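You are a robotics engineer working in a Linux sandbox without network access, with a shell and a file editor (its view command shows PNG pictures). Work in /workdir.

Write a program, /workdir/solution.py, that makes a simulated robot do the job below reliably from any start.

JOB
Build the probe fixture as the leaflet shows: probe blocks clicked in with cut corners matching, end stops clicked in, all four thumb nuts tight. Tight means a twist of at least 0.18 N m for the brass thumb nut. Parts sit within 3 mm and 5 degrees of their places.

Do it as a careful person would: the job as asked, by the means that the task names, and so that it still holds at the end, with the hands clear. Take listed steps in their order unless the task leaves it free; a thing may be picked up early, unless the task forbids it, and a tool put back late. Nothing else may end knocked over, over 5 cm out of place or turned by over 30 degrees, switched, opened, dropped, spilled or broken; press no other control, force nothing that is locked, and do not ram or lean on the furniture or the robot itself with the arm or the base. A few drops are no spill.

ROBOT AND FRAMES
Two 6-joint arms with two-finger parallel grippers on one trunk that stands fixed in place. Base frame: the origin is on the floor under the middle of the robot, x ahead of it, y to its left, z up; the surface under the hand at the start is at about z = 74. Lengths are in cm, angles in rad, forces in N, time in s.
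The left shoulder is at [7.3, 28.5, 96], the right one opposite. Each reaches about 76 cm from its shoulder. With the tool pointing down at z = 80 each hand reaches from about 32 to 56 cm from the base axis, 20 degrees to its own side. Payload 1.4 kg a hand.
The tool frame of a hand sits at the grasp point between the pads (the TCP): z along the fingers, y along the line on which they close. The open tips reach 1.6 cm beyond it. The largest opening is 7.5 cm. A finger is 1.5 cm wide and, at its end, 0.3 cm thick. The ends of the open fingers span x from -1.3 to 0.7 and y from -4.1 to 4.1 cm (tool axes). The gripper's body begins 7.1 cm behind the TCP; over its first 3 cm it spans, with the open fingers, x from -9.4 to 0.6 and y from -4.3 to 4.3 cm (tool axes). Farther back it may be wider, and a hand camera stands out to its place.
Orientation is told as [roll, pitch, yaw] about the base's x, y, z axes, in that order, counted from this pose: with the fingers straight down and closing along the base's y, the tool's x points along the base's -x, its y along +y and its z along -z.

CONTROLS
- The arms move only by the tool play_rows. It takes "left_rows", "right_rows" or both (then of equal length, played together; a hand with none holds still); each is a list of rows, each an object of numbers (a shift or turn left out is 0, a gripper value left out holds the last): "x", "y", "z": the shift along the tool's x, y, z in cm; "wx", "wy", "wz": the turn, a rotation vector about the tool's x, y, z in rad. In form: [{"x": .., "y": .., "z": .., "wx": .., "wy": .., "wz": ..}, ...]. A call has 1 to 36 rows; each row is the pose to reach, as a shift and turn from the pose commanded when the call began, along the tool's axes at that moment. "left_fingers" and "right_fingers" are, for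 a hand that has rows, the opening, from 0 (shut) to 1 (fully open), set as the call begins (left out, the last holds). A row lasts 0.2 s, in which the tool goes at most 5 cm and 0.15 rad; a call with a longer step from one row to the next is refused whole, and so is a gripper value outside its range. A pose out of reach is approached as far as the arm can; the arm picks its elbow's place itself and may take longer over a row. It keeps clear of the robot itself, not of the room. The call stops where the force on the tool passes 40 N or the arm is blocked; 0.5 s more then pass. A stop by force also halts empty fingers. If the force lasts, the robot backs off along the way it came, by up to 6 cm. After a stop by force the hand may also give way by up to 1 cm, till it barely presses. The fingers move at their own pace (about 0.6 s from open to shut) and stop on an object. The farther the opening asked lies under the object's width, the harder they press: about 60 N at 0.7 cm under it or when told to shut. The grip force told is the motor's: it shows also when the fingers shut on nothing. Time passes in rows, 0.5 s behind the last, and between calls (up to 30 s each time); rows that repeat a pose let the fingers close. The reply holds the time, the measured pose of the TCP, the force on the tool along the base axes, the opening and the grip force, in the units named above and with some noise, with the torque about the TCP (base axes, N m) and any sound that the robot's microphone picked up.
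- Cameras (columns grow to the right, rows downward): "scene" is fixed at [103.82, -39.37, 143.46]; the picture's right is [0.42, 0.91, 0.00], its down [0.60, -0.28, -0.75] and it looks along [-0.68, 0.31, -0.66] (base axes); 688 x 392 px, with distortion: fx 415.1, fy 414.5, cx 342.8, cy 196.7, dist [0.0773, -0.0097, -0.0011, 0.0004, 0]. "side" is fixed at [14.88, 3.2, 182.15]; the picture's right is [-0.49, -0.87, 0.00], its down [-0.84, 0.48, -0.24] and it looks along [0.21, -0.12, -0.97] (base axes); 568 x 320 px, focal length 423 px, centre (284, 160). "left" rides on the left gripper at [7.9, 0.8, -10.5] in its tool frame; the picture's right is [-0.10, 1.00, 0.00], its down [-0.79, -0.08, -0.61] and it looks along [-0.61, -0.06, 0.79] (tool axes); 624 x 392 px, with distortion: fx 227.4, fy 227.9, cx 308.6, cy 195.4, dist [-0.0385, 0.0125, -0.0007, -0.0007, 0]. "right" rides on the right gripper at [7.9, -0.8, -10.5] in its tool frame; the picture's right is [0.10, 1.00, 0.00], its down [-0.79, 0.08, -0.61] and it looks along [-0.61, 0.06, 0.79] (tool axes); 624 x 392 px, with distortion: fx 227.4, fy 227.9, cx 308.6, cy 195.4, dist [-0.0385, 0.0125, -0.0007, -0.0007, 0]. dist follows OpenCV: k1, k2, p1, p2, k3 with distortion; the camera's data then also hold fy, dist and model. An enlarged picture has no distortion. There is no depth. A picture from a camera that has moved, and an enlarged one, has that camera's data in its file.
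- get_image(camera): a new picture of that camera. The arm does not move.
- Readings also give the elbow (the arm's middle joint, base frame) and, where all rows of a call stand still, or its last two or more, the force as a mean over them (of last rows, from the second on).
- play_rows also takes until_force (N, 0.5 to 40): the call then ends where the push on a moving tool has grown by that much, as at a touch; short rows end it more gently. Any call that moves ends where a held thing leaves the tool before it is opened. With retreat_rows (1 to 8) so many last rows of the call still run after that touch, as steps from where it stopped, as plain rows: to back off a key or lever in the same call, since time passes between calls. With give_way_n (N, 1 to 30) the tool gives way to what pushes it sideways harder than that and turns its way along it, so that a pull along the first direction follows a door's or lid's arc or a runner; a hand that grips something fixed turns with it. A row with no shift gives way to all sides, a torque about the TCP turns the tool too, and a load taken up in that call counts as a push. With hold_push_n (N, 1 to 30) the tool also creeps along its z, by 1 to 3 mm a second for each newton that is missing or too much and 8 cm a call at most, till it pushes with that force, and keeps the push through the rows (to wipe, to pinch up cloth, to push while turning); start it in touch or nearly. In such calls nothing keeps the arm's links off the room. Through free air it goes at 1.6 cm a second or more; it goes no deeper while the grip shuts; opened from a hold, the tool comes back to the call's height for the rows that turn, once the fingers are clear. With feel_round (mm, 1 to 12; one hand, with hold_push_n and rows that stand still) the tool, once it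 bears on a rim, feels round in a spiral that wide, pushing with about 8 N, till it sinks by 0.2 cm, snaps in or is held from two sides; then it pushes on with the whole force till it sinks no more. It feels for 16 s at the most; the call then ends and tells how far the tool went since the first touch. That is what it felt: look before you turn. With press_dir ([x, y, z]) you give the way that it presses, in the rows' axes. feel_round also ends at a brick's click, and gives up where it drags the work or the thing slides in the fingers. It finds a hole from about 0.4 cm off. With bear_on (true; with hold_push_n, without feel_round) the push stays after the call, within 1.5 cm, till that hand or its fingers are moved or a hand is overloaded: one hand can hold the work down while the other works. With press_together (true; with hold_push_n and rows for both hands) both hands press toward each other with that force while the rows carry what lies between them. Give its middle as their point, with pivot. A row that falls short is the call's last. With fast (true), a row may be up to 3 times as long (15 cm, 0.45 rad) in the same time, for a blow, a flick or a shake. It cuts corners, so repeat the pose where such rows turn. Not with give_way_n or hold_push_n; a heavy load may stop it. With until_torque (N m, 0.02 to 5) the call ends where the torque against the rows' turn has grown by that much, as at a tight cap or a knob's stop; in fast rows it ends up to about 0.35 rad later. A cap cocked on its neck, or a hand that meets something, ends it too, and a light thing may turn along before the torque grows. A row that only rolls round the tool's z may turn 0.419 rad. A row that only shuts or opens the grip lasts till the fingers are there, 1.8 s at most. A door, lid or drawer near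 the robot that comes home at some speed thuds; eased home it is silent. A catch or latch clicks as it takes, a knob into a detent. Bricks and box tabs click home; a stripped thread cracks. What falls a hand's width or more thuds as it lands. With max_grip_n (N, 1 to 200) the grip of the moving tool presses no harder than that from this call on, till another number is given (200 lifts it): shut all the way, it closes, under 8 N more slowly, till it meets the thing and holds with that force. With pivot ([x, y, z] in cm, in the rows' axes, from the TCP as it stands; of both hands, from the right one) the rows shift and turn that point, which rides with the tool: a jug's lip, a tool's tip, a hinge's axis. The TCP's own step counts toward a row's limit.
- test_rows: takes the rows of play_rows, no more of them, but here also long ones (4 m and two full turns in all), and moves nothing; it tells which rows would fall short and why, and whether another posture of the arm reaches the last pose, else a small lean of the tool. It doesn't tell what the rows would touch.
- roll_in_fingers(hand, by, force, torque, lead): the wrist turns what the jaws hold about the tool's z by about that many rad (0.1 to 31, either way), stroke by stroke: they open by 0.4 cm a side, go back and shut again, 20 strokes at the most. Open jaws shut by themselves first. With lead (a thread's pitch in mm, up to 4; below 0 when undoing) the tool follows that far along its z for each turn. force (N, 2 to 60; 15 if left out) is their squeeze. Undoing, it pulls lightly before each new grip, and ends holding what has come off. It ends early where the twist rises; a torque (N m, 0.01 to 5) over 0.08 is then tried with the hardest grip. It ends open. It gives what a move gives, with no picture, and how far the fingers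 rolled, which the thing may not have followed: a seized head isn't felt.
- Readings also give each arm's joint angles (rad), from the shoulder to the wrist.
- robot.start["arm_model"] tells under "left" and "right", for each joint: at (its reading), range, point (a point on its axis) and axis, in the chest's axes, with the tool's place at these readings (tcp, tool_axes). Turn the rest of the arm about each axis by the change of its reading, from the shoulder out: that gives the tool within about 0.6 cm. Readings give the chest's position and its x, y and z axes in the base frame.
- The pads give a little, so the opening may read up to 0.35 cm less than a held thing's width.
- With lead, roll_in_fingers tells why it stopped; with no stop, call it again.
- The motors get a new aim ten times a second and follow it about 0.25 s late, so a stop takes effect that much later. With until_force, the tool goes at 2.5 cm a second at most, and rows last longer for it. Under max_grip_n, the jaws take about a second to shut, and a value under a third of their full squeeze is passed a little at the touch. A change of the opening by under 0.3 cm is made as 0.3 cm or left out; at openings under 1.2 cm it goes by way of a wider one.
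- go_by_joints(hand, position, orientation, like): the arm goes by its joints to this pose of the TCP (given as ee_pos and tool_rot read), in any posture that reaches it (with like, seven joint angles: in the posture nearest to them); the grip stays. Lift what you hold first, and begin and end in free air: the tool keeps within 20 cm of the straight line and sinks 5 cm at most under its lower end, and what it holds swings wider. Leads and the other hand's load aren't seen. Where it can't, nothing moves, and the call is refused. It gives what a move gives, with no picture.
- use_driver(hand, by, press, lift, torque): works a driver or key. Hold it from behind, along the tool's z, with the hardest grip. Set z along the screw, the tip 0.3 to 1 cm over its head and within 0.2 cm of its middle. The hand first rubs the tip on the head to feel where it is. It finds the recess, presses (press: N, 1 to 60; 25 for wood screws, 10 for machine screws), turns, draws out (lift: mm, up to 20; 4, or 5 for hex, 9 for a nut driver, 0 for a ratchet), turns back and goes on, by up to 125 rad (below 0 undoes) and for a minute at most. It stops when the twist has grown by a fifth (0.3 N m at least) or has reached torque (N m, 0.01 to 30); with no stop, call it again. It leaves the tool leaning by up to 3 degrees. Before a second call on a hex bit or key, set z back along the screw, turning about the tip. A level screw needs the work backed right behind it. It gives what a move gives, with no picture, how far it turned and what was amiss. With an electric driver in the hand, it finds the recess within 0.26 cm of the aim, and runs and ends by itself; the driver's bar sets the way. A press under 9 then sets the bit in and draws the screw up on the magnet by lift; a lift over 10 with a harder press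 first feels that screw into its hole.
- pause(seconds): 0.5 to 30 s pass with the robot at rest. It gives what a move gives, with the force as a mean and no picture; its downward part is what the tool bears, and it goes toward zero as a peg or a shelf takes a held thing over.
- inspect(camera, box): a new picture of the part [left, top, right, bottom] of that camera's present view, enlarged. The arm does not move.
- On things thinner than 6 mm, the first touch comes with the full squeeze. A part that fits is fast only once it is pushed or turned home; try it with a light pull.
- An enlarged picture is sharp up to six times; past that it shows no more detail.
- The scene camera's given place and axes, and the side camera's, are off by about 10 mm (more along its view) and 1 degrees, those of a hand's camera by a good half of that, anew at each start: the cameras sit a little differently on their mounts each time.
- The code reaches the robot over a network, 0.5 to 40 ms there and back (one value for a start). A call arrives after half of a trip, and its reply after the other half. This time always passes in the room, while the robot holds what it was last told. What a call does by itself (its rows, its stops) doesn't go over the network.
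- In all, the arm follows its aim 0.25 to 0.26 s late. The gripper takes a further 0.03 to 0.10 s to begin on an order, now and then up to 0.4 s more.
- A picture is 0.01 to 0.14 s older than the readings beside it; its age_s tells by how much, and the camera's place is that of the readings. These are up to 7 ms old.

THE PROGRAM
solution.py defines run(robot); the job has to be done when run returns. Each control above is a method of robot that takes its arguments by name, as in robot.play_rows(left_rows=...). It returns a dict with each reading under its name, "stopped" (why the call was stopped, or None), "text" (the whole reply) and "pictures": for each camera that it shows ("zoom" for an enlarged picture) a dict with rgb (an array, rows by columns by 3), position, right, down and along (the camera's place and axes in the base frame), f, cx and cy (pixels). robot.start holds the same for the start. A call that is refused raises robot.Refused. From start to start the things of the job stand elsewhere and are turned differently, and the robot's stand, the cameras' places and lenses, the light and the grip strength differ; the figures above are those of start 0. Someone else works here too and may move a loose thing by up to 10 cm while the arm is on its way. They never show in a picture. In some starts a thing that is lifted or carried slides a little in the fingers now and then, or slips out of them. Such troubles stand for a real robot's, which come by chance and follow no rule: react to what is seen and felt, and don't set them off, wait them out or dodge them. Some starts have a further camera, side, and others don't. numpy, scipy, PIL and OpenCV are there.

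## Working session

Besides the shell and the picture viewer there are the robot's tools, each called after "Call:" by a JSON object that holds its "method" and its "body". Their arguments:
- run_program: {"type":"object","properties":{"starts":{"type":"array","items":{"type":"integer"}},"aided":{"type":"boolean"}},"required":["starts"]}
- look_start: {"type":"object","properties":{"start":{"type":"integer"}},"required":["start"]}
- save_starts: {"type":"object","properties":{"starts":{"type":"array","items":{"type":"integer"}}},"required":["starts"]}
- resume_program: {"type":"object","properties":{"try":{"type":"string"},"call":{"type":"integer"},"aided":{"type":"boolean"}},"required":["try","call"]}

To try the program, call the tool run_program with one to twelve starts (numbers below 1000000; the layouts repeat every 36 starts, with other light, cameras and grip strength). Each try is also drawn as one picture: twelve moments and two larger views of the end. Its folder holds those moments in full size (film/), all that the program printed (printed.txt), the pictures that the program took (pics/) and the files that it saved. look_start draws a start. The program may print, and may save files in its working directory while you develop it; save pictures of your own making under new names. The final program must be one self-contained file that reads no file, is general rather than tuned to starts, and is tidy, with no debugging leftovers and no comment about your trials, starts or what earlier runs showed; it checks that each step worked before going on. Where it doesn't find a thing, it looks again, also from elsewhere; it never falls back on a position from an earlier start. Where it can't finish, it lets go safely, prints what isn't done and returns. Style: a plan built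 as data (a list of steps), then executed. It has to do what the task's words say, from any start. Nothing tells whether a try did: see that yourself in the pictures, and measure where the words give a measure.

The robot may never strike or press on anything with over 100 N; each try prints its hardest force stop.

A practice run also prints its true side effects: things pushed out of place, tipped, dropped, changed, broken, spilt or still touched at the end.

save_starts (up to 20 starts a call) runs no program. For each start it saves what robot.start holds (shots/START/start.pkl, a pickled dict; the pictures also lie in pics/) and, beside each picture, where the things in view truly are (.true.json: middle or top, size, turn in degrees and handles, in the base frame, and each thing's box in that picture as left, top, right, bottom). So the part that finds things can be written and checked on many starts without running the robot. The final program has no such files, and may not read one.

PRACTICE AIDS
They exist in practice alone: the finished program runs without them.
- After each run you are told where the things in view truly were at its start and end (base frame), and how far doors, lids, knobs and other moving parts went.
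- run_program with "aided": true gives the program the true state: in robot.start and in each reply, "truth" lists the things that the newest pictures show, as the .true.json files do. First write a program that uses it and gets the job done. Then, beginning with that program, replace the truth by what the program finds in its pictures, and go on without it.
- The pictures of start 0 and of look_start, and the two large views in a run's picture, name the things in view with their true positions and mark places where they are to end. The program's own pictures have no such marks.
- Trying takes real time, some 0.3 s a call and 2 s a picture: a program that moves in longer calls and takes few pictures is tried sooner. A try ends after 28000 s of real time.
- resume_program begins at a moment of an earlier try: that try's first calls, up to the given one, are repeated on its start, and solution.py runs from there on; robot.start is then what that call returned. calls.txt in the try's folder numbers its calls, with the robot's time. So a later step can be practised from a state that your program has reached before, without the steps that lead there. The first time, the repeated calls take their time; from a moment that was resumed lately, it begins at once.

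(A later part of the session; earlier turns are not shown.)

```bash
cd /workdir && cat src/e_room.py src/f_board.py
```

```text
# ---------------------------------------------------------------- the workplace and free moves

@dataclass(eq=False)
class Thing:
    """Something in the workplace: convex solids in its own frame, and that frame's pose."""
    name: str
    solids: list
    T: np.ndarray = None
    solid: bool = True      # False for a zone that is merely kept clear of
    marks: list = ()        # shapes, with their channels and contour options, by which a camera finds it
    fixed: bool = False     # whether it is where it is to stay

    def placed(self):
        return [apply(self.T, solid) for solid in self.solids]

    def distance(self, points):
        """From points to the boxes (or, for round solids, cylinders) around the solids."""
        local, least = apply(inv(self.T), points), np.inf
        for solid in self.solids:
            low, high = solid.min(0), solid.max(0)
            half, p = (high - low) / 2, np.abs(local - (low + high) / 2)
            if len(solid) > 24:
                p = np.stack([norm(p[..., :2]) - half[0], p[..., 2] - half[2]], -1)
            else:
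                p = p - half
            least = np.minimum(least, norm(np.maximum(p, 0)) + np.minimum(p.max(-1), 0))
        return least


def clearance(things, tools, width, load=None, cap=2.5, table=True):
    """Least gap between the things and the gripper (with a load's points) at each of the tool poses."""
    points, radii = gripper_points(width)
    if load is not None:
        points, radii = np.r_[points, load], np.r_[radii, np.zeros(len(load))]
    world = apply(tools.reshape(-1, 4, 4), points)
    bottoms = world[..., 2] - radii
    gaps = np.minimum(bottoms, cap) if table else np.full(bottoms.shape, cap)
    low, high = (world - radii[:, None]).min(1) - cap, (world + radii[:, None]).max(1) + cap
    for thing in things:
        corners = np.concatenate(thing.placed())
        a, b = corners.min(0), corners.max(0)
        rows, columns = np.nonzero(((low < b) & (high > a)).all(1)[:, None] & (bottoms < b[2] + cap))
        near = ((np.abs(world[rows, columns, :2] - (a + b)[:2] / 2) - (b - a)[:2] / 2).max(-1) < cap + radii[columns])
        rows, columns = rows[near], columns[near]
        gaps[rows, columns] = np.minimum(gaps[rows, columns], thing.distance(world[rows, columns]) - radii[columns])
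    return gaps.min(1).reshape(tools.shape[:-2])


def raised(arm, T, rise):
    """A posture above the pose T, drawn toward the shoulder as far as the reach asks for."""
    inward = unit((arm.model.mount[:3, 3] - T[:3, 3]) * [1, 1, 0])
    q = arm.joints(np.array([shift(*(UP * rise + inward * rise * k)) @ T for k in (0, 0.3, 0.6, 1, 1.5, -0.4)]))
    return q[np.argmax(arm.slack(q) > 0.02)]


def route(arm, things, T, width, load=None, start=None):
    """Postures of a free way to the pose T, from where the arm is or from the pose `start`."""
    start = arm.tool if start is None else start
    first, last = arm.joints(start), arm.joints(T)
    ends = np.maximum(clearance(things, np.array([start, T]), width, load), 0)
    best = (-0.25, None)
    for up, down in ((0, 0), (3, 0), (0, 3), (3, 3), (7, 2), (2, 7), (7, 7), (12, 4), (4, 12), (12, 12), (18, 18)):
        way = [first] + [raised(arm, P, rise) for P, rise in ((start, up), (T, down)) if rise] + [last]
        if (arm.slack(np.array(way[1:])) < 0).any():
            continue
        counts = [int(np.abs(b - a).max() / 0.035) + 3 for a, b in zip(way, way[1:])]
        tools = arm.model.tool(np.concatenate([np.linspace(a, b, n) for a, b, n in zip(way, way[1:], counts)]))
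        tools = arm.correction @ tools
        steps = inv(tools[:-1]) @ tools[1:]
        gone = np.r_[0, np.cumsum(norm(steps[:, :3, 3]) + 5 * norm(rotvec(steps[:, :3, :3])))]
        need = np.minimum(np.minimum(ends[0] + 0.12 * gone, ends[1] + 0.12 * (gone[-1] - gone)), 2.0)
        spare = (clearance(things, tools, width, load) - need).min()
        if spare > -0.05:
            return way[1:]
        best = max(best, (spare, way[1:]), key=lambda option: option[0])
    if best[1] is None:
        raise Trouble("no free way found")
    return best[1]


def tool_turn(yaw, pitch=0.0, roll=0.0):
    """The tool's axes; with a pitch above 0 the fingers point away from the camera's side."""
    return rot_z(yaw) @ rot_y(-np.asarray(pitch)) @ rot_x(roll) @ TOOL_DOWN


def viewpoints(arm, things, target, near, far, rng, margin=2.5, band=(-0.5, -0.17), lean=0.4, steepness=(0.0, 1.0)):
    """Free tool poses, and their postures, from which the camera sees the target in this band of its picture."""
    n = 3000
    heading = math.atan2(*(target - arm.model.mount[:3, 3])[1::-1])
    R = tool_turn(heading + rng.uniform(-2, 2, n), rng.normal(0.1, lean, n), rng.normal(0, 0.3, n))
    rays = unit(np.c_[rng.uniform(-0.6, 0.6, n), rng.uniform(*band, n), np.ones(n)])
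    seen_at = apply(arm.model.eye, rays * rng.uniform(near, far, (n, 1)))
    T = pose(R, target - (R @ seen_at[..., None])[..., 0])
    q = arm.joints(T)
    steep = unit((T @ arm.model.eye)[:, :3, 3] - target)[:, 2]
    keep = np.flatnonzero((arm.slack(q) > 0.12) & (T[:, 2, 3] > margin + 1) & (steep > steepness[0]) & (steep < steepness[1]))[:160]
    if not len(keep):
        return T[keep], q[keep]
    keep = keep[clearance(things, T[keep], MAX_OPENING, None, margin + 0.1) > margin]
    return T[keep], q[keep]


# ---------------------------------------------------------------- finding the board, calibrating the arms

def top_view(pic, channel, z, xs, ys):
    """A picture's channel laid onto a level grid, and where on the grid the picture shows anything."""
    grid = np.stack(np.meshgrid(xs, ys, [z], indexing="ij"), -1)[:, :, 0]
    uv = pic.project(grid)
    seen = pic.inside(uv) & (pic.depth(grid) > 4) & (sample(pic.hidden, uv) == 0)
    return sample(pic.channel(channel), uv), seen


def spot(pics, channel, z, pattern, middle, span, yaws=(0.0,)):
    """The pose near a middle at which a pattern of weighted rectangles best matches the pictures' top views."""
    cell, rim = 0.4, 60
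    xs, ys = (m + cell * np.arange(-int(s / cell) - rim, int(s / cell) + rim + 1) for m, s in zip(middle, span))
    total = np.zeros((len(xs), len(ys)), np.float32)
    for pic in pics:
        value, seen = top_view(pic, channel, z, xs, ys)
        if seen.sum() > 200:
            total += np.clip(value - np.median(value[seen]), -0.6, 1.2) * seen
    grid = np.stack(np.meshgrid(*[cell * np.arange(-rim, rim + 1)] * 2, [0], indexing="ij"), -1)[:, :, 0]
    results = []
    for yaw in yaws:
        local, kernel = grid @ rot_z(yaw), np.zeros(grid.shape[:2], np.float32)
        for size_x, size_y, x, weight in pattern:
            inside = np.clip(([size_x / 2, size_y / 2] - np.abs(local[..., :2] - [x, 0])) / cell + 0.5, 0, 1).prod(-1)
            kernel += (weight - kernel) * inside
        _, score, _, (j, i) = cv2.minMaxLoc(cv2.matchTemplate(total, kernel, cv2.TM_CCORR))
        results.append((score, pose(rot_z(yaw), (xs[i + rim], ys[j + rim], 0))))
    return max(results, key=lambda result: result[0])[1]


SMALL_TURNS = np.arange(-15, 16, 3) * DEG
BOARD_PATTERN = [(21, 28, 0, -1), (16, 23, 0, 1)]
TRAY_PATTERN = [(26, 26, 0, -1), (22.6, 22.6, 0, 1), (16, 16, 0, 0.2)]
PLATE_PATTERN = [(18, 25, 0, 0.5), (14.6, 21.4, 0, -0.7), (2.6, 7.8, -3.3, 0), (2.6, 7.8, 3.3, 0), (1.6, 7, 0, 4)]
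LEAFLET_PATTERN = [(5, 50, -1, -0.35), (0.9, 42, 0, 2)]


BASE_MARKS = ([(BOARD, "board", {})] + [(solid, "dark", dict(max_reach=8, least=0.4)) for solid in BASE[1:5]]
              + [(ring(0.66, BOARD_TOP + 0.04, at), "light", dict(step=2.5, max_reach=3, least=0.1)) for at in DOTS])
TRAY_MARKS = [(TRAY[0], "dark", dict(least=0.25))]
PLATE_MARKS = ([(PLATE[0][4:], "light", dict(least=0.08)), (PLATE[1], "dark", dict(least=0.4))]
               + [(box(2.6, 7.8, PLATE_TOP, PLATE_TOP, (x, 0)), "dark", dict(least=0.15)) for x in (-3.3, 3.3)]
               + [(ring(0.46, PLATE_TOP, at), "dark", dict(step=2.5, max_reach=5, least=0.15)) for at in POSTS])


def visible_marks(pic, marked, things, grow):
    """Contours of some things' marks (in the board's frame), without the bits that any of the things hide."""
    contours = []
    for owner in marked:
        for solid, channel, options in owner.marks:
            contour = outline(pic, np.eye(4), apply(owner.T, solid), channel, **options)
            contours.append((owner, contour.only(pic.inside(pic.project(contour.points), -40) & (pic.depth(contour.points) > 3))))
    points = np.concatenate([contour.points for _, contour in contours])
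    owners = np.concatenate([np.full(len(contour.points), id(owner)) for owner, contour in contours])
    hidden = np.zeros(len(points), bool)
    for thing in (thing for thing in things if thing.solid):
        eye, local = apply(inv(thing.T), pic.T[:3, 3]), apply(inv(thing.T), points)
        for solid, placed in zip(thing.solids, thing.placed()):
            hull = Hull.of(solid)
            ask = (points[:, 2] < placed[:, 2].max() - 0.1) & ~hidden
            ask &= (owners != id(thing)) | ((local @ hull.planes[:, :3].T + hull.planes[:, 3]).max(1) > grow + 0.05)
            hidden[ask] = hull.hides(eye, local[ask], grow)
    ends = np.cumsum([len(contour.points) for _, contour in contours])
    return [contour.only(~part) for (_, contour), part in zip(contours, np.split(hidden, ends))]


def fit_marks(pics, marked, things, prior, blur, start=np.eye(4)):
    """The motion, by about `blur` cm, that puts some things' marks where the pictures show them."""
    contours = {id(pic.rgb): visible_marks(pic, marked, things, min(blur + 0.1, 0.45)) for pic in pics}
    scale = np.mean([0.85 * pic.f / max(pic.T[2, 3] - marked[0].T[2, 3], 9.0) for pic in pics])
    widest = np.clip((3 * min(blur, 0.7) + 0.25) * scale, 5, 40)
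    return fit_pose(pics, lambda pic, T: contours[id(pic.rgb)], start, prior, [*np.geomspace(widest, 2.5, 5), 2, 2],
                    centre=np.eye(4))


def locate(arm, q, pic, marked, things, learn=True):
    """Corrects the pose of a picture taken at the posture q by the marks that it shows, if it shows enough."""
    doubt = arm.model.doubt(q)
    blur = math.sqrt(np.trace(doubt[:3, :3]) + 100 * np.trace(doubt[3:, 3:]))
    starts = [np.eye(4)] + [shift(z=z) @ spot([pic], "board", BOARD_TOP + z, BOARD_PATTERN, (0, 0), (8, 8), SMALL_TURNS)
                            for z in (-3, 0, 3) if blur > 0.8]
    fit = max((fit_marks([pic], marked, things, np.linalg.inv(9 * doubt), blur, start) for start in starts),
              key=lambda fit: fit.count)
    log("marks", arm.name, round(blur, 2), round(fit.matched, 2), fit.count, (six(fit.T) * [10, 10, 10, 57, 57, 57]).round(1))
    if fit.matched < (0.78 if blur > 0.45 else 0.6) or fit.count < 50:
        return None
    pic.T = inv(fit.T) @ pic.T
    if learn:
        arm.model.add_sight(q, pic.T, fit.information)
    return fit


def refit(thing, pics, things, prior, blur):
    """The pose of a thing with marks as pictures show it, given a prior's information in its own axes; and the fit."""
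    back = np.linalg.inv(twists(thing.T))
    fit = fit_marks(pics, [thing], things, back.T @ prior @ back, blur)
    log("refit", thing.name, round(fit.matched, 2), fit.count, six(fit.T @ thing.T) * [1, 1, 1, 57, 57, 57])
    return fit.T @ thing.T, fit


def sight_fingers(arm):
    """Fits the fingers' ends in a new picture, which tells the arm how its camera is mounted."""
    rims = [((FINGER_RIM + [0, arm.width / 2, 0]) * [1, side, 1])[::-side] for side in (-1, 1)]

    def contours(pic, T):
        return [chain(pic, T, rim[:-1], rim[1:], "dark", 3.0, least=0.25) for rim in rims]

    pic = arm.look(apply(arm.tool, np.concatenate(rims)), 12 if arm.model.fingers else 25)
    pic.T, pic.hidden = np.eye(4), 0 * pic.hidden
    spread = [0.6, 0.6, 0.9, DEG, DEG, DEG]
    widest = pic.f * (0.012 if arm.model.fingers else 0.075)
    fit = fit_pose([pic], contours, inv(arm.model.eye), spread, [*np.geomspace(widest, 2.5, 6), 2, 2])
    log("fingers", arm.name, arm.width, round(fit.matched, 2), fit.count, (six(arm.model.eye @ fit.T) * [10, 10, 10, 57, 57, 57]).round(1))
    if fit.matched > 0.5 and fit.count > 30:
        arm.model.add_fingers(fit)
        return True
    return False


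def calibrate(arm, things, rng, count):
    """Looks at the board from postures that tell the most about the arm, till it has so many sights."""
    model, pics, misses = arm.model, [], 0
    typical = np.diag(np.square([0.1, 0.1, 0.1, 0.25 * DEG, 0.25 * DEG, 0.15 * DEG]))
    for _ in range(4 * count):
        if len(model.sights) >= count:
            return pics
        if misses >= 3:
            model.sights, pics, misses = [], [], 0
            model.learn()
        early = len(model.sights) < 2
        tools, q = viewpoints(arm, things, BOARD_TOP * UP, 28 if early else 21, 38, rng, 6.0 if early else 3.0,
                              steepness=(0.8 if early else 0.55, 1))
        corners = apply(inv(tools @ model.eye), BOARD)
        slopes = corners[..., :2] / np.maximum(corners[..., 2:], 1.0)
        shown = ((np.abs(slopes[..., 0]) < 1.3) & (slopes[..., 1] > -0.82) & (slopes[..., 1] < 0.1)).mean(-1)
        J = model.camera_slopes(q)[1]
        gain = np.linalg.slogdet(J @ model.covariance @ np.swapaxes(J, 1, 2) + typical)[1] - np.linalg.slogdet(typical)[1]
        worth = (1 if early else gain) / (2 + np.abs(q - arm.q).max(-1)) * shown ** 2
        arm.follow(route(arm, things, tools[np.argmax(worth)], arm.width))
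        pic = arm.look(BOARD if len(model.sights) > 3 else None, 10)
        found = locate(arm, arm.q, pic, [thing for thing in things if thing.name == "base"], things)
        pics, misses = (pics + [pic], 0) if found else (pics, misses + 1)
    raise Trouble("the board could not be seen well enough")
```

```bash
cd /workdir && cat src/g_parts.py
```

```text
# ---------------------------------------------------------------- the loose parts and how they lie

@dataclass(eq=False)
class Kind:
    """A kind of part.  Its frame has the origin under its middle and z up, as it is to be fitted."""
    name: str
    solids: list
    colours: list           # for each solid: its channel, or None if it doesn't show as a surface
    rounding: float         # radius of the main solid's edges
    lookalikes: list        # turns about the main solid's middle that leave it looking the same
    symmetries: list        # turns about the main solid's middle that give the same part
    closings: tuple         # the tool's yaws, in the part's frame, at which the fingers can take it
    main: int = 1
    bore: float = 0.0       # radius of a hole along z
    count: int = 4
    grip: float = 200.0     # the hardest squeeze for it, N
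    weight: float = 0.0     # N, where it matters to the arm

    @property
    def colour(self):
        return self.colours[self.main]

    @property
    def middle(self):
        return (self.solids[self.main].min(0) + self.solids[self.main].max(0)) / 2

    @property
    def corners(self):
        return np.concatenate(self.solids)

    def points(self):
        """Its corners and some points of its faces."""
        return np.concatenate([self.corners] + [Hull.of(solid).points[::12] for solid in self.solids])

    @property
    def round(self):
        return len(self.symmetries) > 2

    def copies(self, T):
        """All poses in which the part is just as it is at T."""
        return T @ np.array([about(self.middle, R) for R in self.symmetries])

    def attitudes(self):
        """Orientations, spread over all there are, in which the coloured solids look different."""
        shown = np.concatenate([s for s, c in zip(self.solids, self.colours) if c == self.colour]) - self.middle
        ways = sorted((w for w in itertools.product((0, 1, -1), repeat=3) if any(w)), key=lambda w: np.abs(w).sum())
        probes = unit(np.array(ways) + [0.3, 0.1, 0.2])
        turns, shapes = [], np.zeros((1, len(probes)))
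        for way, yaw in itertools.product(ways, np.arange(24) * 15 * DEG):
            R = rot_z(yaw) @ turn_between(np.add(way, [1e-6, 0, 0]), UP)
            shape = (shown @ R.T @ probes.T).max(0)
            if np.abs(shapes - shape).max(1).min() > 0.12:
                turns.append(R)
                shapes = np.r_[shapes, shape[None]]
        return np.array(turns)


HALF_TURNS = [np.eye(3), rot_z(math.pi), rot_x(math.pi), rot_y(math.pi)]
ALL_ROUND = list(rot_z(np.arange(24) * 15 * DEG))
BLOCKS = [Kind(colour + " probe block", BLOCK, ["black", colour, None], 0.08, HALF_TURNS, HALF_TURNS[:1],
               (0, 90, 180, 270), count=1) for colour in ("green", "blue", "yellow", "red")]
SPRINGS = Kind("spring", SPRING, ["wire"], 0.0, [np.eye(3)], ALL_ROUND + [rot_y(math.pi) @ R for R in ALL_ROUND], (0,), 0,
               grip=12)
NUTS = Kind("thumb nut", NUT, ["brass", "brass"], 0.12, [np.eye(3), rot_x(math.pi)], ALL_ROUND, (0,), bore=0.42, grip=35)
STOPS = Kind("end stop", STOP, ["orange", "orange"], 0.08, [rot_x(k * math.pi / 2) for k in range(4)], HALF_TURNS[:2], (0, 90))
PLATES = Kind("floating plate", PLATE, [], 0.0, [], HALF_TURNS[:2], (90,), count=1, weight=1.5)
WARM = [BLOCKS[2], NUTS, STOPS]     # kinds whose colours may be taken for one another
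LOOKS = [BLOCKS[:1], BLOCKS[1:2], BLOCKS[3:], WARM, [SPRINGS]]
GROUNDS = ("tray", "base", PLATES.name)
LETTERING = box(1.6, 17, BOARD_TOP, BOARD_TOP, (-7.0, 0))
DECOYS = {"base": {"orange": BASE, "brass": BASE, "yellow": BASE[1:5],
                   "wire": BASE[1:] + [LETTERING] + [ring(0.7, BOARD_TOP, at) for at in DOTS]},
          "tray": {"wire": TRAY[1:]}, PLATES.name: {"wire": PLATE}}


@dataclass(eq=False)
class Part(Thing):
    kind: Kind = None
    keyed: bool = False     # whether a block's cut corners have been seen
    sure: bool = False      # whether its pose is known well enough to take it
    failures: int = 0

    @property
    def middle(self):
        return apply(self.T, self.kind.middle)


def shrunk(solid, by):
    """A box or cylinder with its faces moved inward."""
    middle, half = (solid.min(0) + solid.max(0)) / 2, np.ptp(solid, axis=0) / 2
    return middle + (solid - middle) * (half - by) / half


def covered(pic, T, points, things):
    """Which of the points (in the frame T) the things hide from the picture's camera."""
    hidden = np.zeros(len(points), bool)
    sight = np.linspace(T[:3, 3], pic.T[:3, 3], 16)
    for thing in things:
        eye, local, line = (apply(inv(thing.T), p) for p in (pic.T[:3, 3], apply(T, points), sight))
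        for solid in thing.solids:
            if norm(np.maximum(np.maximum(solid.min(0) - line, line - solid.max(0)), 0)).min() < 3.2:
                hidden |= Hull.of(solid).hides(eye, local)
    return hidden


def decoys(pic, kind, things, grow=0.0):
    """Mask of the known things that might be taken for a part of this kind."""
    mask = np.zeros_like(pic.hidden)
    for thing in sorted(things, key=lambda thing: (thing.name != "base", thing.name != PLATES.name)):
        if thing.name == PLATES.name:
            mask &= 1 - pic.paint(thing.placed()[:1])
        solids = DECOYS[thing.name].get(kind.colour, []) if thing.name in DECOYS else thing.solids * thing.solid
        pic.paint([apply(thing.T, solid) for solid in solids], grow, mask)
    return mask


def part_contours(kind, things=()):
    """A function that gives the visible edges of a part of this kind, in the frame of its middle."""
    solids = [solid - kind.middle for solid in kind.solids]
    shown = [(solid, colour) for solid, colour in zip(solids, kind.colours) if colour]

    def contours(pic, T):
        eye, found = apply(inv(T), pic.T[:3, 3]), []
        for solid, colour in shown:
            rounding = kind.rounding if solid is solids[kind.main] else 0.0
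            rim = outline(pic, T, shrunk(solid, rounding), colour.replace("black", "dark"), 4.0, rounding=rounding,
                          glossy=colour != "wire")
            edges = [rim]
            sharp = Hull.of(solid).edges[(Hull.of(solid).sides @ np.r_[eye, 1] > 0.2 * norm(eye)).all(1)]
            if len(sharp) and colour == kind.colour != "wire":
                edges.append(chain(pic, T, sharp[:, 0], sharp[:, 1], None, 6.0, max_reach=3))
            for edge in edges:
                drop = covered(pic, T, edge.points, things)
                for other, other_colour in shown:
                    if other is not solid:
                        beyond = 6 * unit(edge.points - eye) * (other_colour == colour and edge is rim)
                        drop |= Hull.of(other).hides(eye, edge.points + beyond)
                found.append(edge.only(~drop))
        for z in (-kind.middle[2], kind.corners[:, 2].max() - kind.middle[2]):
            if kind.bore and (eye[2] - z) * np.sign(z) > 0.3 * norm(eye):
                found.append(outline(pic, T, ring(kind.bore, z - 0.05 * np.sign(z)), "dark", 3.0, max_reach=8))
        return found

    return contours


def agreement(kind, pics, T, things=(), colours=None):
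    """For each picture: the area (cm^2) that shows the colours that the part at T would, and the area in view."""
    sums = np.zeros((len(pics), 2))
    for k, pic in enumerate(pics):
        eye = apply(inv(T), pic.T[:3, 3])
        for solid, colour in zip(kind.solids, kind.colours):
            if colour and colour in (colours or [colour]):
                hull = Hull.of(solid)
                area = hull.normals @ unit(eye - kind.middle)
                points, area = hull.points[area > 0], area[area > 0]
                uv = pic.project(apply(T, points))
                seen = pic.inside(uv, 0) & (sample(pic.hidden, uv) == 0) & ~covered(pic, T, points, things)
                for other, other_colour in zip(kind.solids, kind.colours):
                    if other is not solid and other_colour:
                        seen &= ~Hull.of(other).hides(eye, points)
                sums[k] += (area * seen) @ sample(pic.channel(colour), uv), area @ seen
    return sums


def meeting_point(pics, rays, guess):
    """The point nearest to the cameras' rays (with the guess as a weak prior), and how far they miss it."""
    across = [np.eye(3) - np.outer(ray, ray) for ray in unit(rays)]
    A = sum(across) + np.diag([1e-4, 1e-4, 0.02])
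    point = guess + np.linalg.solve(A, sum(P @ (pic.T[:3, 3] - guess) for P, pic in zip(across, pics)))
    return point, max(norm(P @ (pic.T[:3, 3] - point)) for P, pic in zip(across, pics))


def rough_poses(kind, pics, guess, things):
    """Poses (of the middle) for a part near the guess, those first whose outlines cover its colour best."""
    shown = [s - kind.middle for s, c in zip(kind.solids, kind.colours) if c == kind.colour]
    results, maps = [], []
    for pic in pics:
        value = (pic.channel(kind.colour) - 0.5) * (pic.hidden == 0)
        value = np.where(decoys(pic, kind, things) > 0, np.minimum(value, 0), value).astype(np.float32)
        n = len(value) // 3
        small = Picture({"rgb": np.zeros((44, 44, 3), np.uint8), "f": pic.f / 3, "cx": 22, "cy": 22}, pic.T)
        maps.append((cv2.resize(value[:3 * n, :3 * n], (n, n), interpolation=cv2.INTER_AREA), small))
    for R in kind.attitudes:
        placed, rays, score = [guess + solid @ R.T for solid in shown], [], 0.0
        for pic, (value, small) in zip(pics, maps):
            match = cv2.matchTemplate(value, small.paint(placed).astype(np.float32), cv2.TM_CCORR)
            match = match * (3 / CLOSEUP_SCALE) ** 2
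            away = (np.arange(len(match)) - (len(match) - 1) / 2) * 3 / CLOSEUP_SCALE
            _, best, _, (u, v) = cv2.minMaxLoc(match - 0.05 * (away ** 2 + away[:, None] ** 2))
            rays.append(pic.rays(pic.centre + away[[u, v]] * CLOSEUP_SCALE))
            score += best
        point, miss = meeting_point(pics, np.array(rays), guess)
        results.append((score - 2 * max(miss - 0.2, 0), pose(R, point)))
    return [T for _, T in sorted(results, key=lambda result: -result[0])]


def resting_side(T):
    """The axis of the frame T (with its sign) that points most nearly up, and the angle that it leans by."""
    k = np.argmax(np.abs(T[2, :3]))
    return np.eye(3)[k] * np.sign(T[2, k]), math.acos(min(abs(T[2, k]), 1))


def levelled(T, up):
    """The pose T, tipped about its origin till its direction `up` is upright."""
    return pose(turn_between(T[:3, :3] @ up, UP) @ T[:3, :3], T[:3, 3])


def prior_of(T, across, upward, tilt, yaw):
    """Information, in the axes of T, for these deviations in the room's level and upright directions."""
    R = np.kron(np.eye(2), T[:3, :3])
    return R.T @ np.diag(1 / np.square([across, across, upward, tilt, tilt, yaw])) @ R


def resting_gap(kind, T, things):
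    """How far the part at T floats over (above 0) or sinks into (below 0) the table and the things."""
    points = apply(T, kind.points)
    slabs = [Thing("", thing.solids[:1], thing.T) for thing in things if thing.name in GROUNDS]
    return min([points[:, 2].min()] + [slab.distance(points).min() for slab in slabs])


def find_pose(kind, pics, guess, things):
    """The pose of a part near the guess, from close-ups; also how well it matches, and its area score."""
    to_middle, play = shift(*kind.middle), 0.12 * CLOSEUP_SCALE if len(pics) > 1 else 1e-3
    contours = part_contours(kind, [thing for thing in things if thing.name in GROUNDS])

    def judged(T, level, reaches):
        prior = prior_of(T, 0.6, 0.6, 0.002 if level else 0.1, 0.1)
        fit = fit_pose(pics, contours, T, prior, reaches, play=play)
        area, seen = agreement(kind, fit.pics, fit.T @ inv(to_middle), things).sum(0)
        misfit = max(abs(resting_gap(kind, fit.T @ inv(to_middle), things)) - 0.3, 0)
        return area - 0.4 * seen + 6 * fit.matched - 3 * misfit + (0.7 if level else 0), level, fit

    starts, sides = [], []
    for T in rough_poses(kind, pics, guess, things):
        side, lean = resting_side(T)
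        side = tuple(side) if lean < 0.01 else "leaning"
        if sides.count(side) < (3 if side == "leaning" else 1 + (len(sides) < 4)):
            sides.append(side)
            starts.append((T, side != "leaning"))
    results = sorted((judged(T, level, (10, 6, 3)) for T, level in starts), key=lambda result: -result[0])
    results += [judged(fit.T, False, (8, 5, 3)) for _, level, fit in results[:2]]
    results.sort(key=lambda result: -result[0])
    finalists = [next(r for r in results if r[1] == level) for level in (True, False)]
    score, level, fit = max((judged(fit.T @ pose(R), level, (4, 2.5)) for _, level, fit in finalists
                             for R in kind.lookalikes), key=lambda result: result[0])
    T = fit.T @ inv(to_middle)
    area, seen = agreement(kind, fit.pics, T, things, [kind.colour]).sum(0)
    return T, fit, score, area / max(seen, 1e-3)


def identify(kinds, pics, guess, things):
    """The part of one of these kinds that close-ups show near the guess, if they show one."""
    kind, (T, fit, score, fill) = max(((kind, find_pose(kind, pics, guess, things)) for kind in kinds), key=lambda r: r[1][2])
    gap, level = resting_gap(kind, T, things), resting_side(T)[1] < 0.01
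    log("identify", kind.name, len(pics), apply(T, kind.middle), "up", T[2, :3], "yaw", round(yaw_of(T) / DEG), f"m {fit.matched:.2f} fill {fill:.2f} score {score:.1f} gap {gap:.2f}")
    pics_out(fit.pics, kind.name, [apply(T, s) for s in kind.solids])
    if fill < 0.45 or fit.matched < 0.3 or gap < -0.8 or fit.count < 15:
        return None
    T = shift(z=-gap if level and abs(gap) < 0.4 else 0.0) @ T
    return Part(kind.name, kind.solids, T, kind=kind, sure=len(pics) > 1 and level and fit.matched > 0.65 and abs(gap) < 0.4)


def key_evidence(part, pic, things):
    """How much better a close-up fits a block as it is taken to lie than turned end for end."""
    kind, scores = part.kind, []
    for T in (part.T, part.T @ pose(rot_z(math.pi))):
        T, fit, _ = track(kind, pic, T, things, prior_of(T, 0.4, 0.15, 0.03, 0.05), 0.8)
        area, seen = agreement(kind, [pic], T, things, ["black"])[0]
        scores.append(area - 0.5 * seen + 6 * fit.matched)
        pics_out([pic], f"key {scores[-1]:.2f}", [apply(T, kind.solids[0])])
    return scores[0] - scores[1]


def track(kind, pic, T, things, prior, reach):
    """Refits a part's pose in one close-up, within `reach` of T.  Also tells how much of it shows its colour."""
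    to_middle = shift(*kind.middle)
    value = ((pic.channel(kind.colour) - 0.5) * (pic.hidden == 0)).astype(np.float32)
    mask = pic.paint([apply(T, s) for s, colour in zip(kind.solids, kind.colours) if colour == kind.colour])
    n = int(reach * CLOSEUP_SCALE)
    match = cv2.matchTemplate(np.pad(value, n), mask.astype(np.float32), cv2.TM_CCORR) / CLOSEUP_SCALE ** 2
    away = np.arange(-n, n + 1) / CLOSEUP_SCALE
    u, v = cv2.minMaxLoc(match - 0.3 * (away ** 2 + away[:, None] ** 2))[3]
    start = shift(*pic.T[:3, :2] @ away[[u, v]]) @ T @ to_middle
    fit = fit_pose([pic], part_contours(kind, things), start, prior, (7, 5, 3, 2.5, 2.5), centre=T @ to_middle)
    T = fit.T @ inv(to_middle)
    area, seen = agreement(kind, [pic], T, things, [kind.colour])[0]
    return T, fit, area / max(seen, 0.3)
```

```bash
cd /workdir && cat src/h_cell.py src/i_grasps.py
```

```text
# ---------------------------------------------------------------- the cell: both arms and all that is known

CLUTTER = 3.3   # the height of loose parts
TABLE = np.stack(np.meshgrid(np.arange(-23, 28, 2.0), np.arange(-63, 54, 2.0), [1.0]), -1).reshape(-1, 3)
FINE_TABLE = np.stack(np.meshgrid(np.arange(-24, 29, 0.4), np.arange(-64, 54, 0.4), [0.0]), -1)[:, :, 0]
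TILE = np.array([0.6, 0.37])    # half the size of a survey picture, in focal lengths


def bump(points, middle, spread):
    return np.exp(-0.5 * (norm(points[..., :2] - np.asarray(middle)[:2]) / spread) ** 2)


class Cell:
    def __init__(self, robot):
        self.rng = np.random.default_rng(0)
        pics = [Picture(straightened(data), camera_pose(data)) for data in robot.start["pictures"].values()]
        board = spot(pics, "board", TABLE_HEIGHT + BOARD_TOP, BOARD_PATTERN, (48, 4), (18, 18), SMALL_TURNS[3:-3])
        from_base = inv(shift(z=TABLE_HEIGHT) @ board)
        self.arms = [Arm(robot, name, from_base) for name in ("left", "right")]
        self.out = list(self.arms)
        self.base = Thing("base", BASE, np.eye(4), marks=BASE_MARKS, fixed=True)
        self.leaflet = Thing("leaflet", [box(8, 50, 0, 31, (4, 0))], pose(rot_y(LEAFLET_LEAN), (13.0, 1, 0)), False)
        self.clutter = Thing("clutter", [box(60, 130, 0, CLUTTER)], np.eye(4), False)
        self.things = [self.base, self.leaflet, Thing("robot", [box(26, 84, 84, 93)], from_base, False),
                       Thing("surroundings", [box(20, 140, 0, 16, (40, 0)), box(90, 10, 0, 80, (0, -72))], np.eye(4), False)]
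        self.forget_views()
        self.hints, self.mishaps = [], []

    def forget_views(self):
        self.wides, self.views, self.seen = [], [], np.zeros(len(TABLE))

    def parts(self, kind):
        return [thing for thing in self.things if isinstance(thing, Part) and thing.kind is kind]

    def missing(self, kinds):
        return [kind for kind in kinds if len(self.parts(kind)) < kind.count]

    def others(self, part):
        return [thing for thing in self.things if thing is not part]

    def named(self, name):
        return next((thing for thing in self.things if thing.name == name), None)

    # ---- moving about

    def bring_out(self, arm):
        for other in [other for other in self.out if other is not arm]:
            self.park(other)
        self.out = [arm]

    def go(self, arm, T, opening=None):
        """Takes an arm over the loose parts to a pose, with the other arm out of its way."""
        self.bring_out(arm)
        arm.correction = np.eye(4)
        way = route(arm, self.others(arm.held) + [self.clutter], T, round(max(arm.width, opening or 0), 1), arm.load)
        if arm.follow(way, 1.0 if arm.held is None else 0.75, opening=opening):
            raise Trouble(f"the {arm.name} arm was stopped on its way")

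    def park(self, arm):
        T = arm.model.mount @ pose(tool_turn(-arm.side * 0.45), (27, -arm.side * 12, 100 - arm.root[2, 3]))
        arm.correction = np.eye(4)
        arm.follow(route(arm, self.things + [self.clutter], T, round(arm.width, 1)))
        self.out.remove(arm)

    def free_spots(self, part):
        """A few places on the table, at several distances from the arms, where a part can be rested."""
        points = TABLE * [1, 1, 0.3]
        room = np.min([thing.distance(points) - (0 if thing.name in GROUNDS or isinstance(thing, Part) else 9)
                       for thing in self.others(part)] + [points[:, 0] + 24], 0) - norm(part.kind.corners[:, :2]).max()
        away = np.array([norm((points - arm.model.mount[:3, 3])[:, :2]) for arm in self.arms])
        costs = np.array([np.abs(away[1] - 33), np.abs(away[1] - 44), np.abs(away[0] - 38), np.abs(away.max(0) - 38)])
        costs = costs + 0.05 * norm(points - part.middle) + 2 * np.maximum(6 - room, 0) + np.where(room > 3, 0, np.inf)
        return np.unique(points[costs.argmin(1)[np.isfinite(costs.min(1))]] * [1, 1, 0], axis=0)

    # ---- knowing where the arm and the parts are

    def calibrate(self, arm):
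        """Lets an arm learn its camera's place from its fingers, and its joints' errors from the board."""
        self.bring_out(arm)
        self.wides += calibrate(arm, self.things + [self.clutter], self.rng, 8)[:4]
        for turn in (0.0, 0.5, -0.5, 1.0):
            self.go(arm, arm.model.mount @ pose(tool_turn(turn), (36, -arm.side * 8, 86 - arm.root[2, 3])))
            for opening in (MAX_OPENING, 2.4):
                arm.grip(opening, 2)
                sight_fingers(arm)
            arm.grip(MAX_OPENING)
            if len(arm.model.fingers) >= 2:
                return
        raise Trouble(f"the {arm.name} fingers could not be seen")

    def sight(self, arm):
        """Corrects the arm's pose by the fixed things that its camera shows.  Returns the picture."""
        pic = arm.look()
        if arm.held:
            arm.held.T = arm.tool @ arm.hand
        marked = [thing for thing in self.things if thing.fixed and thing.marks]
        arm.sighted = locate(arm, arm.q, pic, marked, self.things) is not None
        pics_out([pic], "sight", [apply(t.T, m[0]) for t in marked for m in t.marks])
        arm.correction = pic.T @ inv(arm.model.tool(arm.q) @ arm.model.eye)
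        if arm.held:
            arm.held.T = arm.tool @ arm.hand
        return pic

    def see(self, arm, part, prior, reach):
        """Refits a part's pose, within `reach` of where it is taken to be, in a new picture.  False if it isn't there."""
        before = part.T
        if part.kind is PLATES:
            pic = arm.look()
            T, fit = refit(part, [pic], self.things, prior, reach / 2)
            found, fill = fit.matched > 0.55 and fit.count > 60, 1
        else:
            pic = arm.look(part.middle + box(4 + reach, 4 + reach, -2, 2)).closeup(part.middle, 7)
            T, fit, fill = track(part.kind, pic, part.T, self.others(part), prior, reach)
            found = fill > 0.5 and fit.matched > 0.3
        log("see", part.name, six(inv(before) @ T) * [10, 10, 10, 57, 57, 57], f"m {fit.matched:.2f} n {fit.count} fill {fill:.2f}")
        pics_out([pic], f"see {fit.matched:.2f} {fill:.2f}", [apply(T, s) for s in part.solids])
        if found:
            part.T = T
        return found

    def look_from(self, point, part, steepness, merit):
        """Takes a camera to a free place, near a point, whose direction has the best merit.  Returns the arm."""
        options, probes = [], point + box(1.6, 1.6, -0.5, -0.5)[:4]
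        for arm in self.arms:
            tools, q = viewpoints(arm, self.things + [self.clutter], point, 16, 25, self.rng, 1.5, lean=0.6, steepness=steepness)
            if len(tools):
                eyes = (tools @ arm.model.eye)[:, :3, 3]
                hidden = np.zeros((len(probes), len(eyes)), bool)
                for thing in (thing for thing in self.others(part) if thing.solid):
                    ends, starts = apply(inv(thing.T), eyes), apply(inv(thing.T), probes)
                    for solid in thing.solids:
                        hidden |= [Hull.of(solid).hides(start, ends) for start in starts]
                worth = merit(unit(eyes - point)) - 3 * hidden.mean(0) - 0.25 * np.abs(q - arm.q).max(-1) - (arm not in self.out)
                options.append((worth.max(), arm, tools[worth.argmax()]))
        if not options:
            raise Trouble("no place to look from")
        _, arm, T = max(options, key=lambda option: option[0])
        self.go(arm, T, MAX_OPENING)
        self.sight(arm)
        return arm

    def close_look(self, kinds, point, part=None):
        """Looks at a point from two sides.  Returns the part that is there, if there is one of these kinds."""
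        pics, ways = [], [UP]
        for steepness in ((0.7, 0.95), (0.55, 0.9)):
            arm = self.look_from(point, part, steepness, lambda way: 3 * np.minimum(norm(way - ways[-1]), 0.5 * len(ways)))
            pics.append(arm.look(point + box(7, 7, -2, 2)).closeup(point, 9))
            ways.append(unit(arm.camera[:3, 3] - point))
        return identify(kinds, pics, point, self.others(part))

    def examine(self, part):
        """Makes sure of how a loose part lies, and of a block's cut corners."""
        if part.kind is PLATES:
            return
        if not part.sure:
            found = self.close_look(next(kinds for kinds in LOOKS if part.kind in kinds), part.middle, part)
            if not found or found.kind is not part.kind:
                self.lose(part, found)
            if part.keyed:
                found.T = min((found.T, found.T @ pose(rot_z(math.pi))), key=lambda T: -T[:3, 0] @ part.T[:3, 0])
            part.T, part.sure = found.T, True
        if part.kind in BLOCKS and not part.keyed:
            self.read_key(part)

    def read_key(self, part):
        """Turns a block's pose so that its x points to the cut corners."""
        tray, evidence, ways = self.named("tray"), 0.0, [UP]
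        pocket = apply(inv(tray.T), part.T[:3, 3]) if tray else np.zeros(3)
        if min(norm(pocket - [8.25, y, 0.8]) for y in TRAY_COLUMNS) < 0.6:
            evidence = part.T[:3, 0] @ tray.T[:3, 0]
        upright = part.T[2, 2] > 0.7
        while abs(evidence) < 0.6 and len(ways) < 4:
            def merit(way):
                local = way @ part.T[:3, :3]
                return 2 * np.abs(local[:, 1]) - 4 * np.abs(local[:, 2] - 0.35 * upright) + np.min([norm(way - w) for w in ways], 0)

            arm = self.look_from(part.middle, part, (0.3, 0.75 if upright else 1), merit)
            ways.append(unit(arm.camera[:3, 3] - part.middle))
            evidence += key_evidence(part, arm.look(part.middle + box(5, 5, -2, 2)).closeup(part.middle, 7), self.others(part))
            log("key", part.name, ways[-1] @ part.T[:3, :3], round(evidence, 2))
        part.T, part.keyed = part.T @ pose(rot_z(math.pi * (evidence < 0))), True
        log("keyed", part.name, round(yaw_of(part.T) / DEG), part.T[2, :3])

    # ---- searching the table

    def in_view(self, cameras, aims):
        """Which places of the table pictures around these aims would show from these camera poses."""
        c, aims = apply(inv(cameras), TABLE), (inv(cameras) @ np.r_[aims, 1])[..., None, :3]
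        xy = c[..., :2] / np.maximum(c[..., 2:], 1.0)
        middle = np.maximum(aims[..., :2] / aims[..., 2:], [-9, TILE[1] - 0.84])
        way = cameras[..., None, :3, 3] - TABLE
        shown = (np.abs(xy - middle) < TILE * 0.88).all(-1) & (xy[..., 1] < -0.13) & (unit(way)[..., 2] > 0.62) & (norm(way) < 44)
        hull, back = Hull.of(self.leaflet.solids[0]), inv(self.leaflet.T)
        for k in np.ndindex(cameras.shape[:-2]) if self.leaflet.solid else ():
            shown[k][shown[k]] = ~hull.hides(apply(back, cameras[k][:3, 3]), apply(back, TABLE[shown[k]]), 1.0)
        return shown

    def scan(self, likely):
        """Takes a wide and a near view of as many likely places of the table, not seen so far, as it can."""
        wanted, options = likely * 0.3 ** self.seen * ((TABLE[:, 0] < 14) | (np.abs(TABLE[:, 1]) > 18)), []
        for aim in TABLE[self.rng.choice(len(TABLE), 8, p=wanted ** 2 / (wanted ** 2).sum())]:
            for arm in (arm for arm in self.arms if aim[1] * arm.side < 12):
                tools, q = viewpoints(arm, self.things + [self.clutter], aim, 27, 36, self.rng, band=(-0.55, -0.4))
                if len(tools):
                    effort = 5 + np.abs(q[:50] - arm.q).max(-1) + 4 * (arm not in self.out)
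                    worth = self.in_view(tools[:50] @ arm.model.eye, aim) @ wanted / effort
                    options.append((worth.max(), arm, aim, tools[worth.argmax()]))
        if not options:
            return
        _, arm, aim, T = max(options, key=lambda option: option[0])
        self.go(arm, T, MAX_OPENING)
        self.wides.append(self.sight(arm))
        self.seen += self.in_view(arm.camera, aim)
        c = apply(inv(arm.camera), aim)
        self.views.append(arm.look(apply(arm.camera, 30 * box(*2 * TILE, 1, 1, c[:2] / c[2])), 0))
        pics_out(self.views[-1:], "scan")

    def find_flat(self, thing, height, pattern, middle, span, yaws):
        """Adds a thing that lies flat on the table, if the wide views show it."""
        thing.T = spot(self.wides, "dark", height, pattern, middle, span, yaws)
        thing.T, fit = refit(thing, self.wides, self.things + [thing], prior_of(thing.T, 1.0, 0.005, 0.0003, 0.1), 0.5)
        if fit.matched > 0.5 and fit.count > 150:
            self.things.append(thing)

    def likeliest(self, kinds):
        """The place where the near views best show these kinds' colours with nothing known to account for it."""
        grid = FINE_TABLE + 1.2 * UP
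        for thing in (thing for thing in self.things if thing.name in GROUNDS):
            corner = thing.solids[0].max(0)
            over = (np.abs(apply(inv(thing.T), FINE_TABLE)[..., :2]) < corner[:2]).all(-1)
            grid[over, 2] = np.maximum(grid[over, 2], thing.T[2, 3] + corner[2] + 1.2)
        total, count = np.zeros((2,) + grid.shape[:2], np.float32)
        for pic in self.views:
            uv, grow = pic.project(grid), 0.35 * pic.f / pic.T[2, 3]
            value = np.max([pic.channel(kind.colour.replace("wire", "distant wire")) * (1 - decoys(pic, kind, self.things, grow))
                            for kind in kinds], 0) * (1 - pic.explained)
            seen = pic.inside(uv, 4) & (sample(pic.hidden, uv) == 0) & (pic.depth(grid) > 4)
            total, count = total + sample(value, uv) * seen, count + seen
        heat = cv2.blur(total, (5, 5)) / (cv2.blur(count, (5, 5)) + 0.3)
        log("heat", kinds[0].name, round(float(heat.max()), 2), grid[np.unravel_index(heat.argmax(), heat.shape)])
        return grid[np.unravel_index(heat.argmax(), heat.shape)] if heat.max() > 0.3 else None

    def gather(self):
        """Adds the things that the views show and that aren't known yet."""
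        if not self.named("tray"):
            self.find_flat(Thing("tray", TRAY, marks=TRAY_MARKS, fixed=True), TRAY_TOP, TRAY_PATTERN, (0, -28), (12, 12), SMALL_TURNS)
        if self.missing([PLATES]):
            self.find_flat(Part(PLATES.name, PLATE, marks=PLATE_MARKS, kind=PLATES), PLATE_TOP, PLATE_PATTERN,
                           (-2, 32), (20, 20), np.arange(0, 180, 5) * DEG)
        for kinds in LOOKS:
            for _ in range(14):
                point = self.likeliest(kinds) if self.missing(kinds) else None
                if point is None:
                    break
                pics = [pic for pic in self.views if pic.inside(pic.project(point), 2 * pic.f / pic.T[2, 3])
                        and not sample(pic.hidden, pic.project(point[None]))[0]]
                pics = [pic.closeup(point, 8) for pic in sorted(pics, key=lambda pic: norm(pic.T[:3, 3] - point))[:2]]
                part = (identify(kinds, pics, point, self.things) if pics else None) or self.close_look(kinds, point)
                if part and all(norm(part.middle - other.middle) > 1.2 for kind in kinds for other in self.parts(kind)):
                    self.things.append(part)
                for pic in self.views:
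                    pic.paint([point + box(1.6, 1.6, -0.6, 0.6)] + (part.placed() if part else []), 0.35 * pic.f / pic.T[2, 3], pic.explained)

    def search(self, kinds, scans):
        """Looks over the table, first around the hints, till no part of these kinds is missing."""
        x, y = TABLE[:, 0], TABLE[:, 1]
        likely = 0.05 + ((y > -54) & (y < 16)) * any(kind is not PLATES for kind in kinds) \
            + 0.7 * ((y > 20) & (y < 44) & (np.abs(x) < 14)) * (PLATES in kinds) + sum(6 * bump(TABLE, hint, 6) for hint in self.hints)
        for _ in range(scans):
            if not self.missing(kinds):
                self.hints = []
                return
            self.scan(likely)
            if self.leaflet.solid:
                self.gather()

    def survey(self):
        """Calibrates both arms, then finds the leaflet's stand, the tray and all the parts."""
        left, right = self.arms
        self.calibrate(left)
        right.model.told_mount = left.model.mount @ inv(left.root) @ right.root
        right.model.learn()
        self.calibrate(right)
        kinds = BLOCKS + [SPRINGS, NUTS, STOPS, PLATES]
        self.search(kinds, 8)
        foot = spot(self.wides, "line", 0.1, LEAFLET_PATTERN, (17, 0), (4.5, 12), np.arange(-15, 16) * DEG)
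        log("leaflet", six(foot))
        self.leaflet.solids, self.leaflet.T, self.leaflet.solid = [LEAFLET], foot @ pose(rot_y(LEAFLET_LEAN)), True
        self.gather()
        self.search(kinds, 14)

    def lose(self, part, found=None):
        """Gives up what is known of a part, so that it is sought again."""
        self.things = self.others(part) + [found] * (found is not None)
        self.hints.append(part.middle)
        self.forget_views()
        raise Trouble(f"the {part.name} is not where it was")

    def loose(self, kind):
        """The parts of a kind that are still to be fitted, sought if some are missing."""
        self.search([kind], 16)
        parts = [part for part in self.parts(kind) if not part.fixed]
        if not parts:
            raise Trouble(f"no {kind.name} was found")
        return parts


# ---------------------------------------------------------------- planning grasps and regrasps

PITCHES = np.arange(-180, 180, 7.5) * DEG
HOVER = 4.5
WIDE, NARROW = 1.8, 0.7             # how much wider than a part the fingers open


class Holds:
    """The ways to hold a kind of part, by class (closing and pitch) and by the pads' offset."""

    @staticmethod
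    @functools.lru_cache(maxsize=None)
    def of(kind):
        return Holds(kind)

    def __init__(self, kind):
        half = np.ptp(kind.solids[kind.main], axis=0) / 2
        yaws, self.pitches = (a.ravel() for a in np.meshgrid(np.array(kind.closings) * DEG, PITCHES, indexing="ij"))
        R = tool_turn(yaws, self.pitches)
        self.widths = (2 * np.abs(R[:, :, 1]) @ half).round(2)
        offsets = np.array([(x, 0, z) for x in (0, -0.3, 0.3, -0.55, 0.55) for z in (0, -0.3, 0.2, 0.4, 0.6)])
        places = kind.middle + offsets @ np.swapaxes(rot_z(yaws), 1, 2) - (R @ PAD)[:, None]
        self.tools = pose(R[:, None], places)
        grid = np.stack(np.meshgrid(np.linspace(-1, 1, 15) * (not kind.round), 0, np.linspace(-1, 1, 15)), -1).reshape(-1, 3)
        face = (grid @ np.swapaxes(rot_z(yaws), 1, 2) * half)[:, None]
        x, _, z = np.moveaxis(apply(inv(self.tools), face + kind.middle), -1, 0)
        touch = (ramp(z, 1.6, 1.3) * ramp(x, 0.68, 0.35) * ramp(x + 0.5 * (1.6 - z), -0.8, -0.45))[..., None] + 1e-6
        centre = (touch * face).sum(2) / touch.sum(2)
        extent = np.sqrt((touch * (face - centre[:, :, None]) ** 2).sum((2, 3)) / touch.sum((2, 3)))
        self.costs = 2.5 * norm(centre[..., :2]) + 12 * np.maximum(0.42 - extent, 0) + 0.3 * norm(offsets)
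        self.costs[(extent < 0.14) | (touch.max((2, 3)) < 0.6)] = np.inf
        if kind is PLATES:
            self.costs[clearance([], shift(z=-PLATE_TOP) @ self.tools, 2.0) < 0.2] = np.inf


def reach_costs(arm, tools, least=0.045):
    """What it costs to have the tool at these poses and above them; infinite if it is out of reach."""
    slack = np.minimum(*(arm.slack(arm.joints(shift(z=z) @ tools)) for z in (0, HOVER)))
    lean = np.arccos(np.clip(-tools[..., 2, 2], -1, 1))
    return np.where(slack > least, 2.5 * ramp(slack, 0.25, 0.04) ** 2 + 1.5 * lean ** 2, np.inf)


def room_costs(things, tools, width):
    """What it costs that the fingers at these poses have little room to open; and how far they may open."""
    shut, narrow, wide = (clearance(things, tools, width + more, cap=0.5) for more in (0, NARROW, WIDE))
    gaps = np.array([np.minimum(shut, narrow), np.minimum(shut, np.minimum(narrow, wide))])
    costs = np.where(gaps > -0.05, 5 * ramp(gaps, 0.45, -0.05) ** 2, np.inf) + [[0.8], [0]]
    return costs.min(0), width + np.where(costs[1] <= costs[0], WIDE, NARROW)


def hold_costs(arm, kind, poses, things, sweep=0):
    """For each hold, at the best of these poses of the part: its cost, that pose's index, the opening.

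    With a sweep, the arm has to reach so many further poses in a row as well.
    """
    holds = Holds.of(kind)
    nominal = poses[:, None] @ holds.tools[:, 0]
    reach = reach_costs(arm, nominal)
    reach = np.max([np.roll(reach, k, 0) for k in range(sweep + 1)], 0)
    reach[np.abs(nominal[..., 2, 1]) > 0.6] = np.inf
    reach[np.isfinite(reach)] += np.where(clearance([], nominal[np.isfinite(reach)], 2.0) > -0.9, 0, np.inf)
    costs = reach[:, :, None] + np.where(np.isfinite(holds.costs), 0, np.inf)
    openings = np.zeros(costs.shape)
    for width in np.unique(holds.widths):
        i, j, k = np.nonzero(np.isfinite(costs) & (holds.widths == width)[:, None])
        for part in np.array_split(np.arange(len(i)), len(i) // 600 + 1) if len(i) else ():
            index = i[part], j[part], k[part]
            room, openings[index] = room_costs(things, poses[index[0]] @ holds.tools[index[1:]], width)
            costs[index] += room
    best = costs.argmin(0)
    return costs.min(0), best, np.take_along_axis(openings, best[None], 0)[0]


def rested(kind, R, spot):
    """Poses of a part that is turned by R and touches the table, with its middle over the spots."""
    low = (kind.corners @ np.swapaxes(R, -1, -2))[..., 2].min(-1)
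    return pose(R, np.asarray(spot) - (R @ kind.middle) * [1, 1, 0] - low[..., None] * UP)


@dataclass
class Move:
    """One pick and put.  `hold` is the tool's pose in the part's frame; without `rest` the part goes to its place."""
    cost: float
    arm: Arm
    start: np.ndarray
    hold: np.ndarray
    width: float
    opening: float
    rest: np.ndarray = None


def plan_move(arms, part, goals, sweep, things, spots, shun):
    """The first move of the cheapest way to get a part to one of the goal poses, resting it on the table if need be."""
    kind, holds = part.kind, Holds.of(part.kind)
    copies, others = kind.copies(part.T), [thing for thing in things if thing is not part]
    now, which, openings = (np.array(a) for a in zip(*[hold_costs(arm, kind, copies, others) for arm in arms]))
    now = now + holds.costs + np.array([shun(arm, copies[i] @ holds.tools) for arm, i in zip(arms, which)])
    finish = np.array([hold_costs(arm, kind, goals, others, sweep)[0] for arm in arms]) + 1.5 * holds.pitches[:, None] ** 2

    def move(costs):
        index = np.unravel_index(np.argmin(costs), costs.shape)
        return Move(costs[index], arms[index[0]], copies[which[index]], holds.tools[index[1:]], holds.widths[index[1]],
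                    openings[index]), index

    direct = move(now + finish)[0]
    if direct.cost < 7 or not len(spots):
        return direct

    # Rests on the table, by side, spot and yaw; `value` is the cost still to come from each.
    sides = [np.eye(3)] + [rot_y(k * math.pi / 2) for k in (1, -1) if kind is not SPRINGS] \
        + [rot_x(k * math.pi / 2) for k in (1, -1) if not kind.round]
    turns = np.array(ALL_ROUND) @ np.array(sides)[:, None]
    rests = rested(kind, turns[:, None], np.array(spots)[:, None]).reshape(len(sides), -1, 4, 4)
    lows = np.array([clearance([], T @ holds.tools, 2.0, cap=0.5) for T in rests[:, 0]])
    level = np.abs((rests[:, :1] @ holds.tools[:, 0])[..., 2, 1:2]) < 0.1
    table = np.where((lows > 0.05) & level, 5 * ramp(lows, 0.45, -0.05) ** 2, np.inf)
    reach = np.full((len(arms), len(sides), rests.shape[1], len(holds.tools)), np.inf)
    for side, classes in enumerate(np.isfinite(table).any(-1)):
        for a, arm in enumerate(arms):
            reach[a, side][:, classes] = reach_costs(arm, rests[side][:, None] @ holds.tools[classes, 0])
    taking = reach.copy()
    if kind.round:
        taking[:, 0] = reach[:, 0].reshape(len(arms), len(spots), 24, -1).min(2).repeat(24, 1)
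    most_tip = 1 if kind is SPRINGS else 3
    onward = finish
    for _ in range(3):
        value = (taking + (table + holds.costs + onward[:, None]).min(-1)[:, :, None]).min((0, 3)) + 3
        putting = (reach + value[:, :, None]).min(2)[..., None] + table
        tipped = np.array([np.roll(putting.reshape(*putting.shape[:2], -1, len(PITCHES), putting.shape[-1]), -tip, 3)
                           .reshape(putting.shape) + 0.45 * tip ** 2 for tip in range(-most_tip, most_tip + 1)])
        onward = np.minimum(finish, tipped.min((0, 2)))
    detour, (a, c, k) = move(now + tipped.min((0, 2)))
    if direct.cost <= detour.cost:
        return direct
    tip, side = np.unravel_index(np.argmin(tipped[:, a, :, c, k]), (len(tipped), len(sides)))
    c = c - c % len(PITCHES) + (c + tip - most_tip) % len(PITCHES)
    node = np.argmin(reach[a, side, :, c] + value[side])
    R = rests[side, node, :3, :3] @ holds.tools[c, k, :3, :3] @ detour.hold[:3, :3].T
    return replace(detour, rest=rested(kind, R, spots[node // 24]))
```

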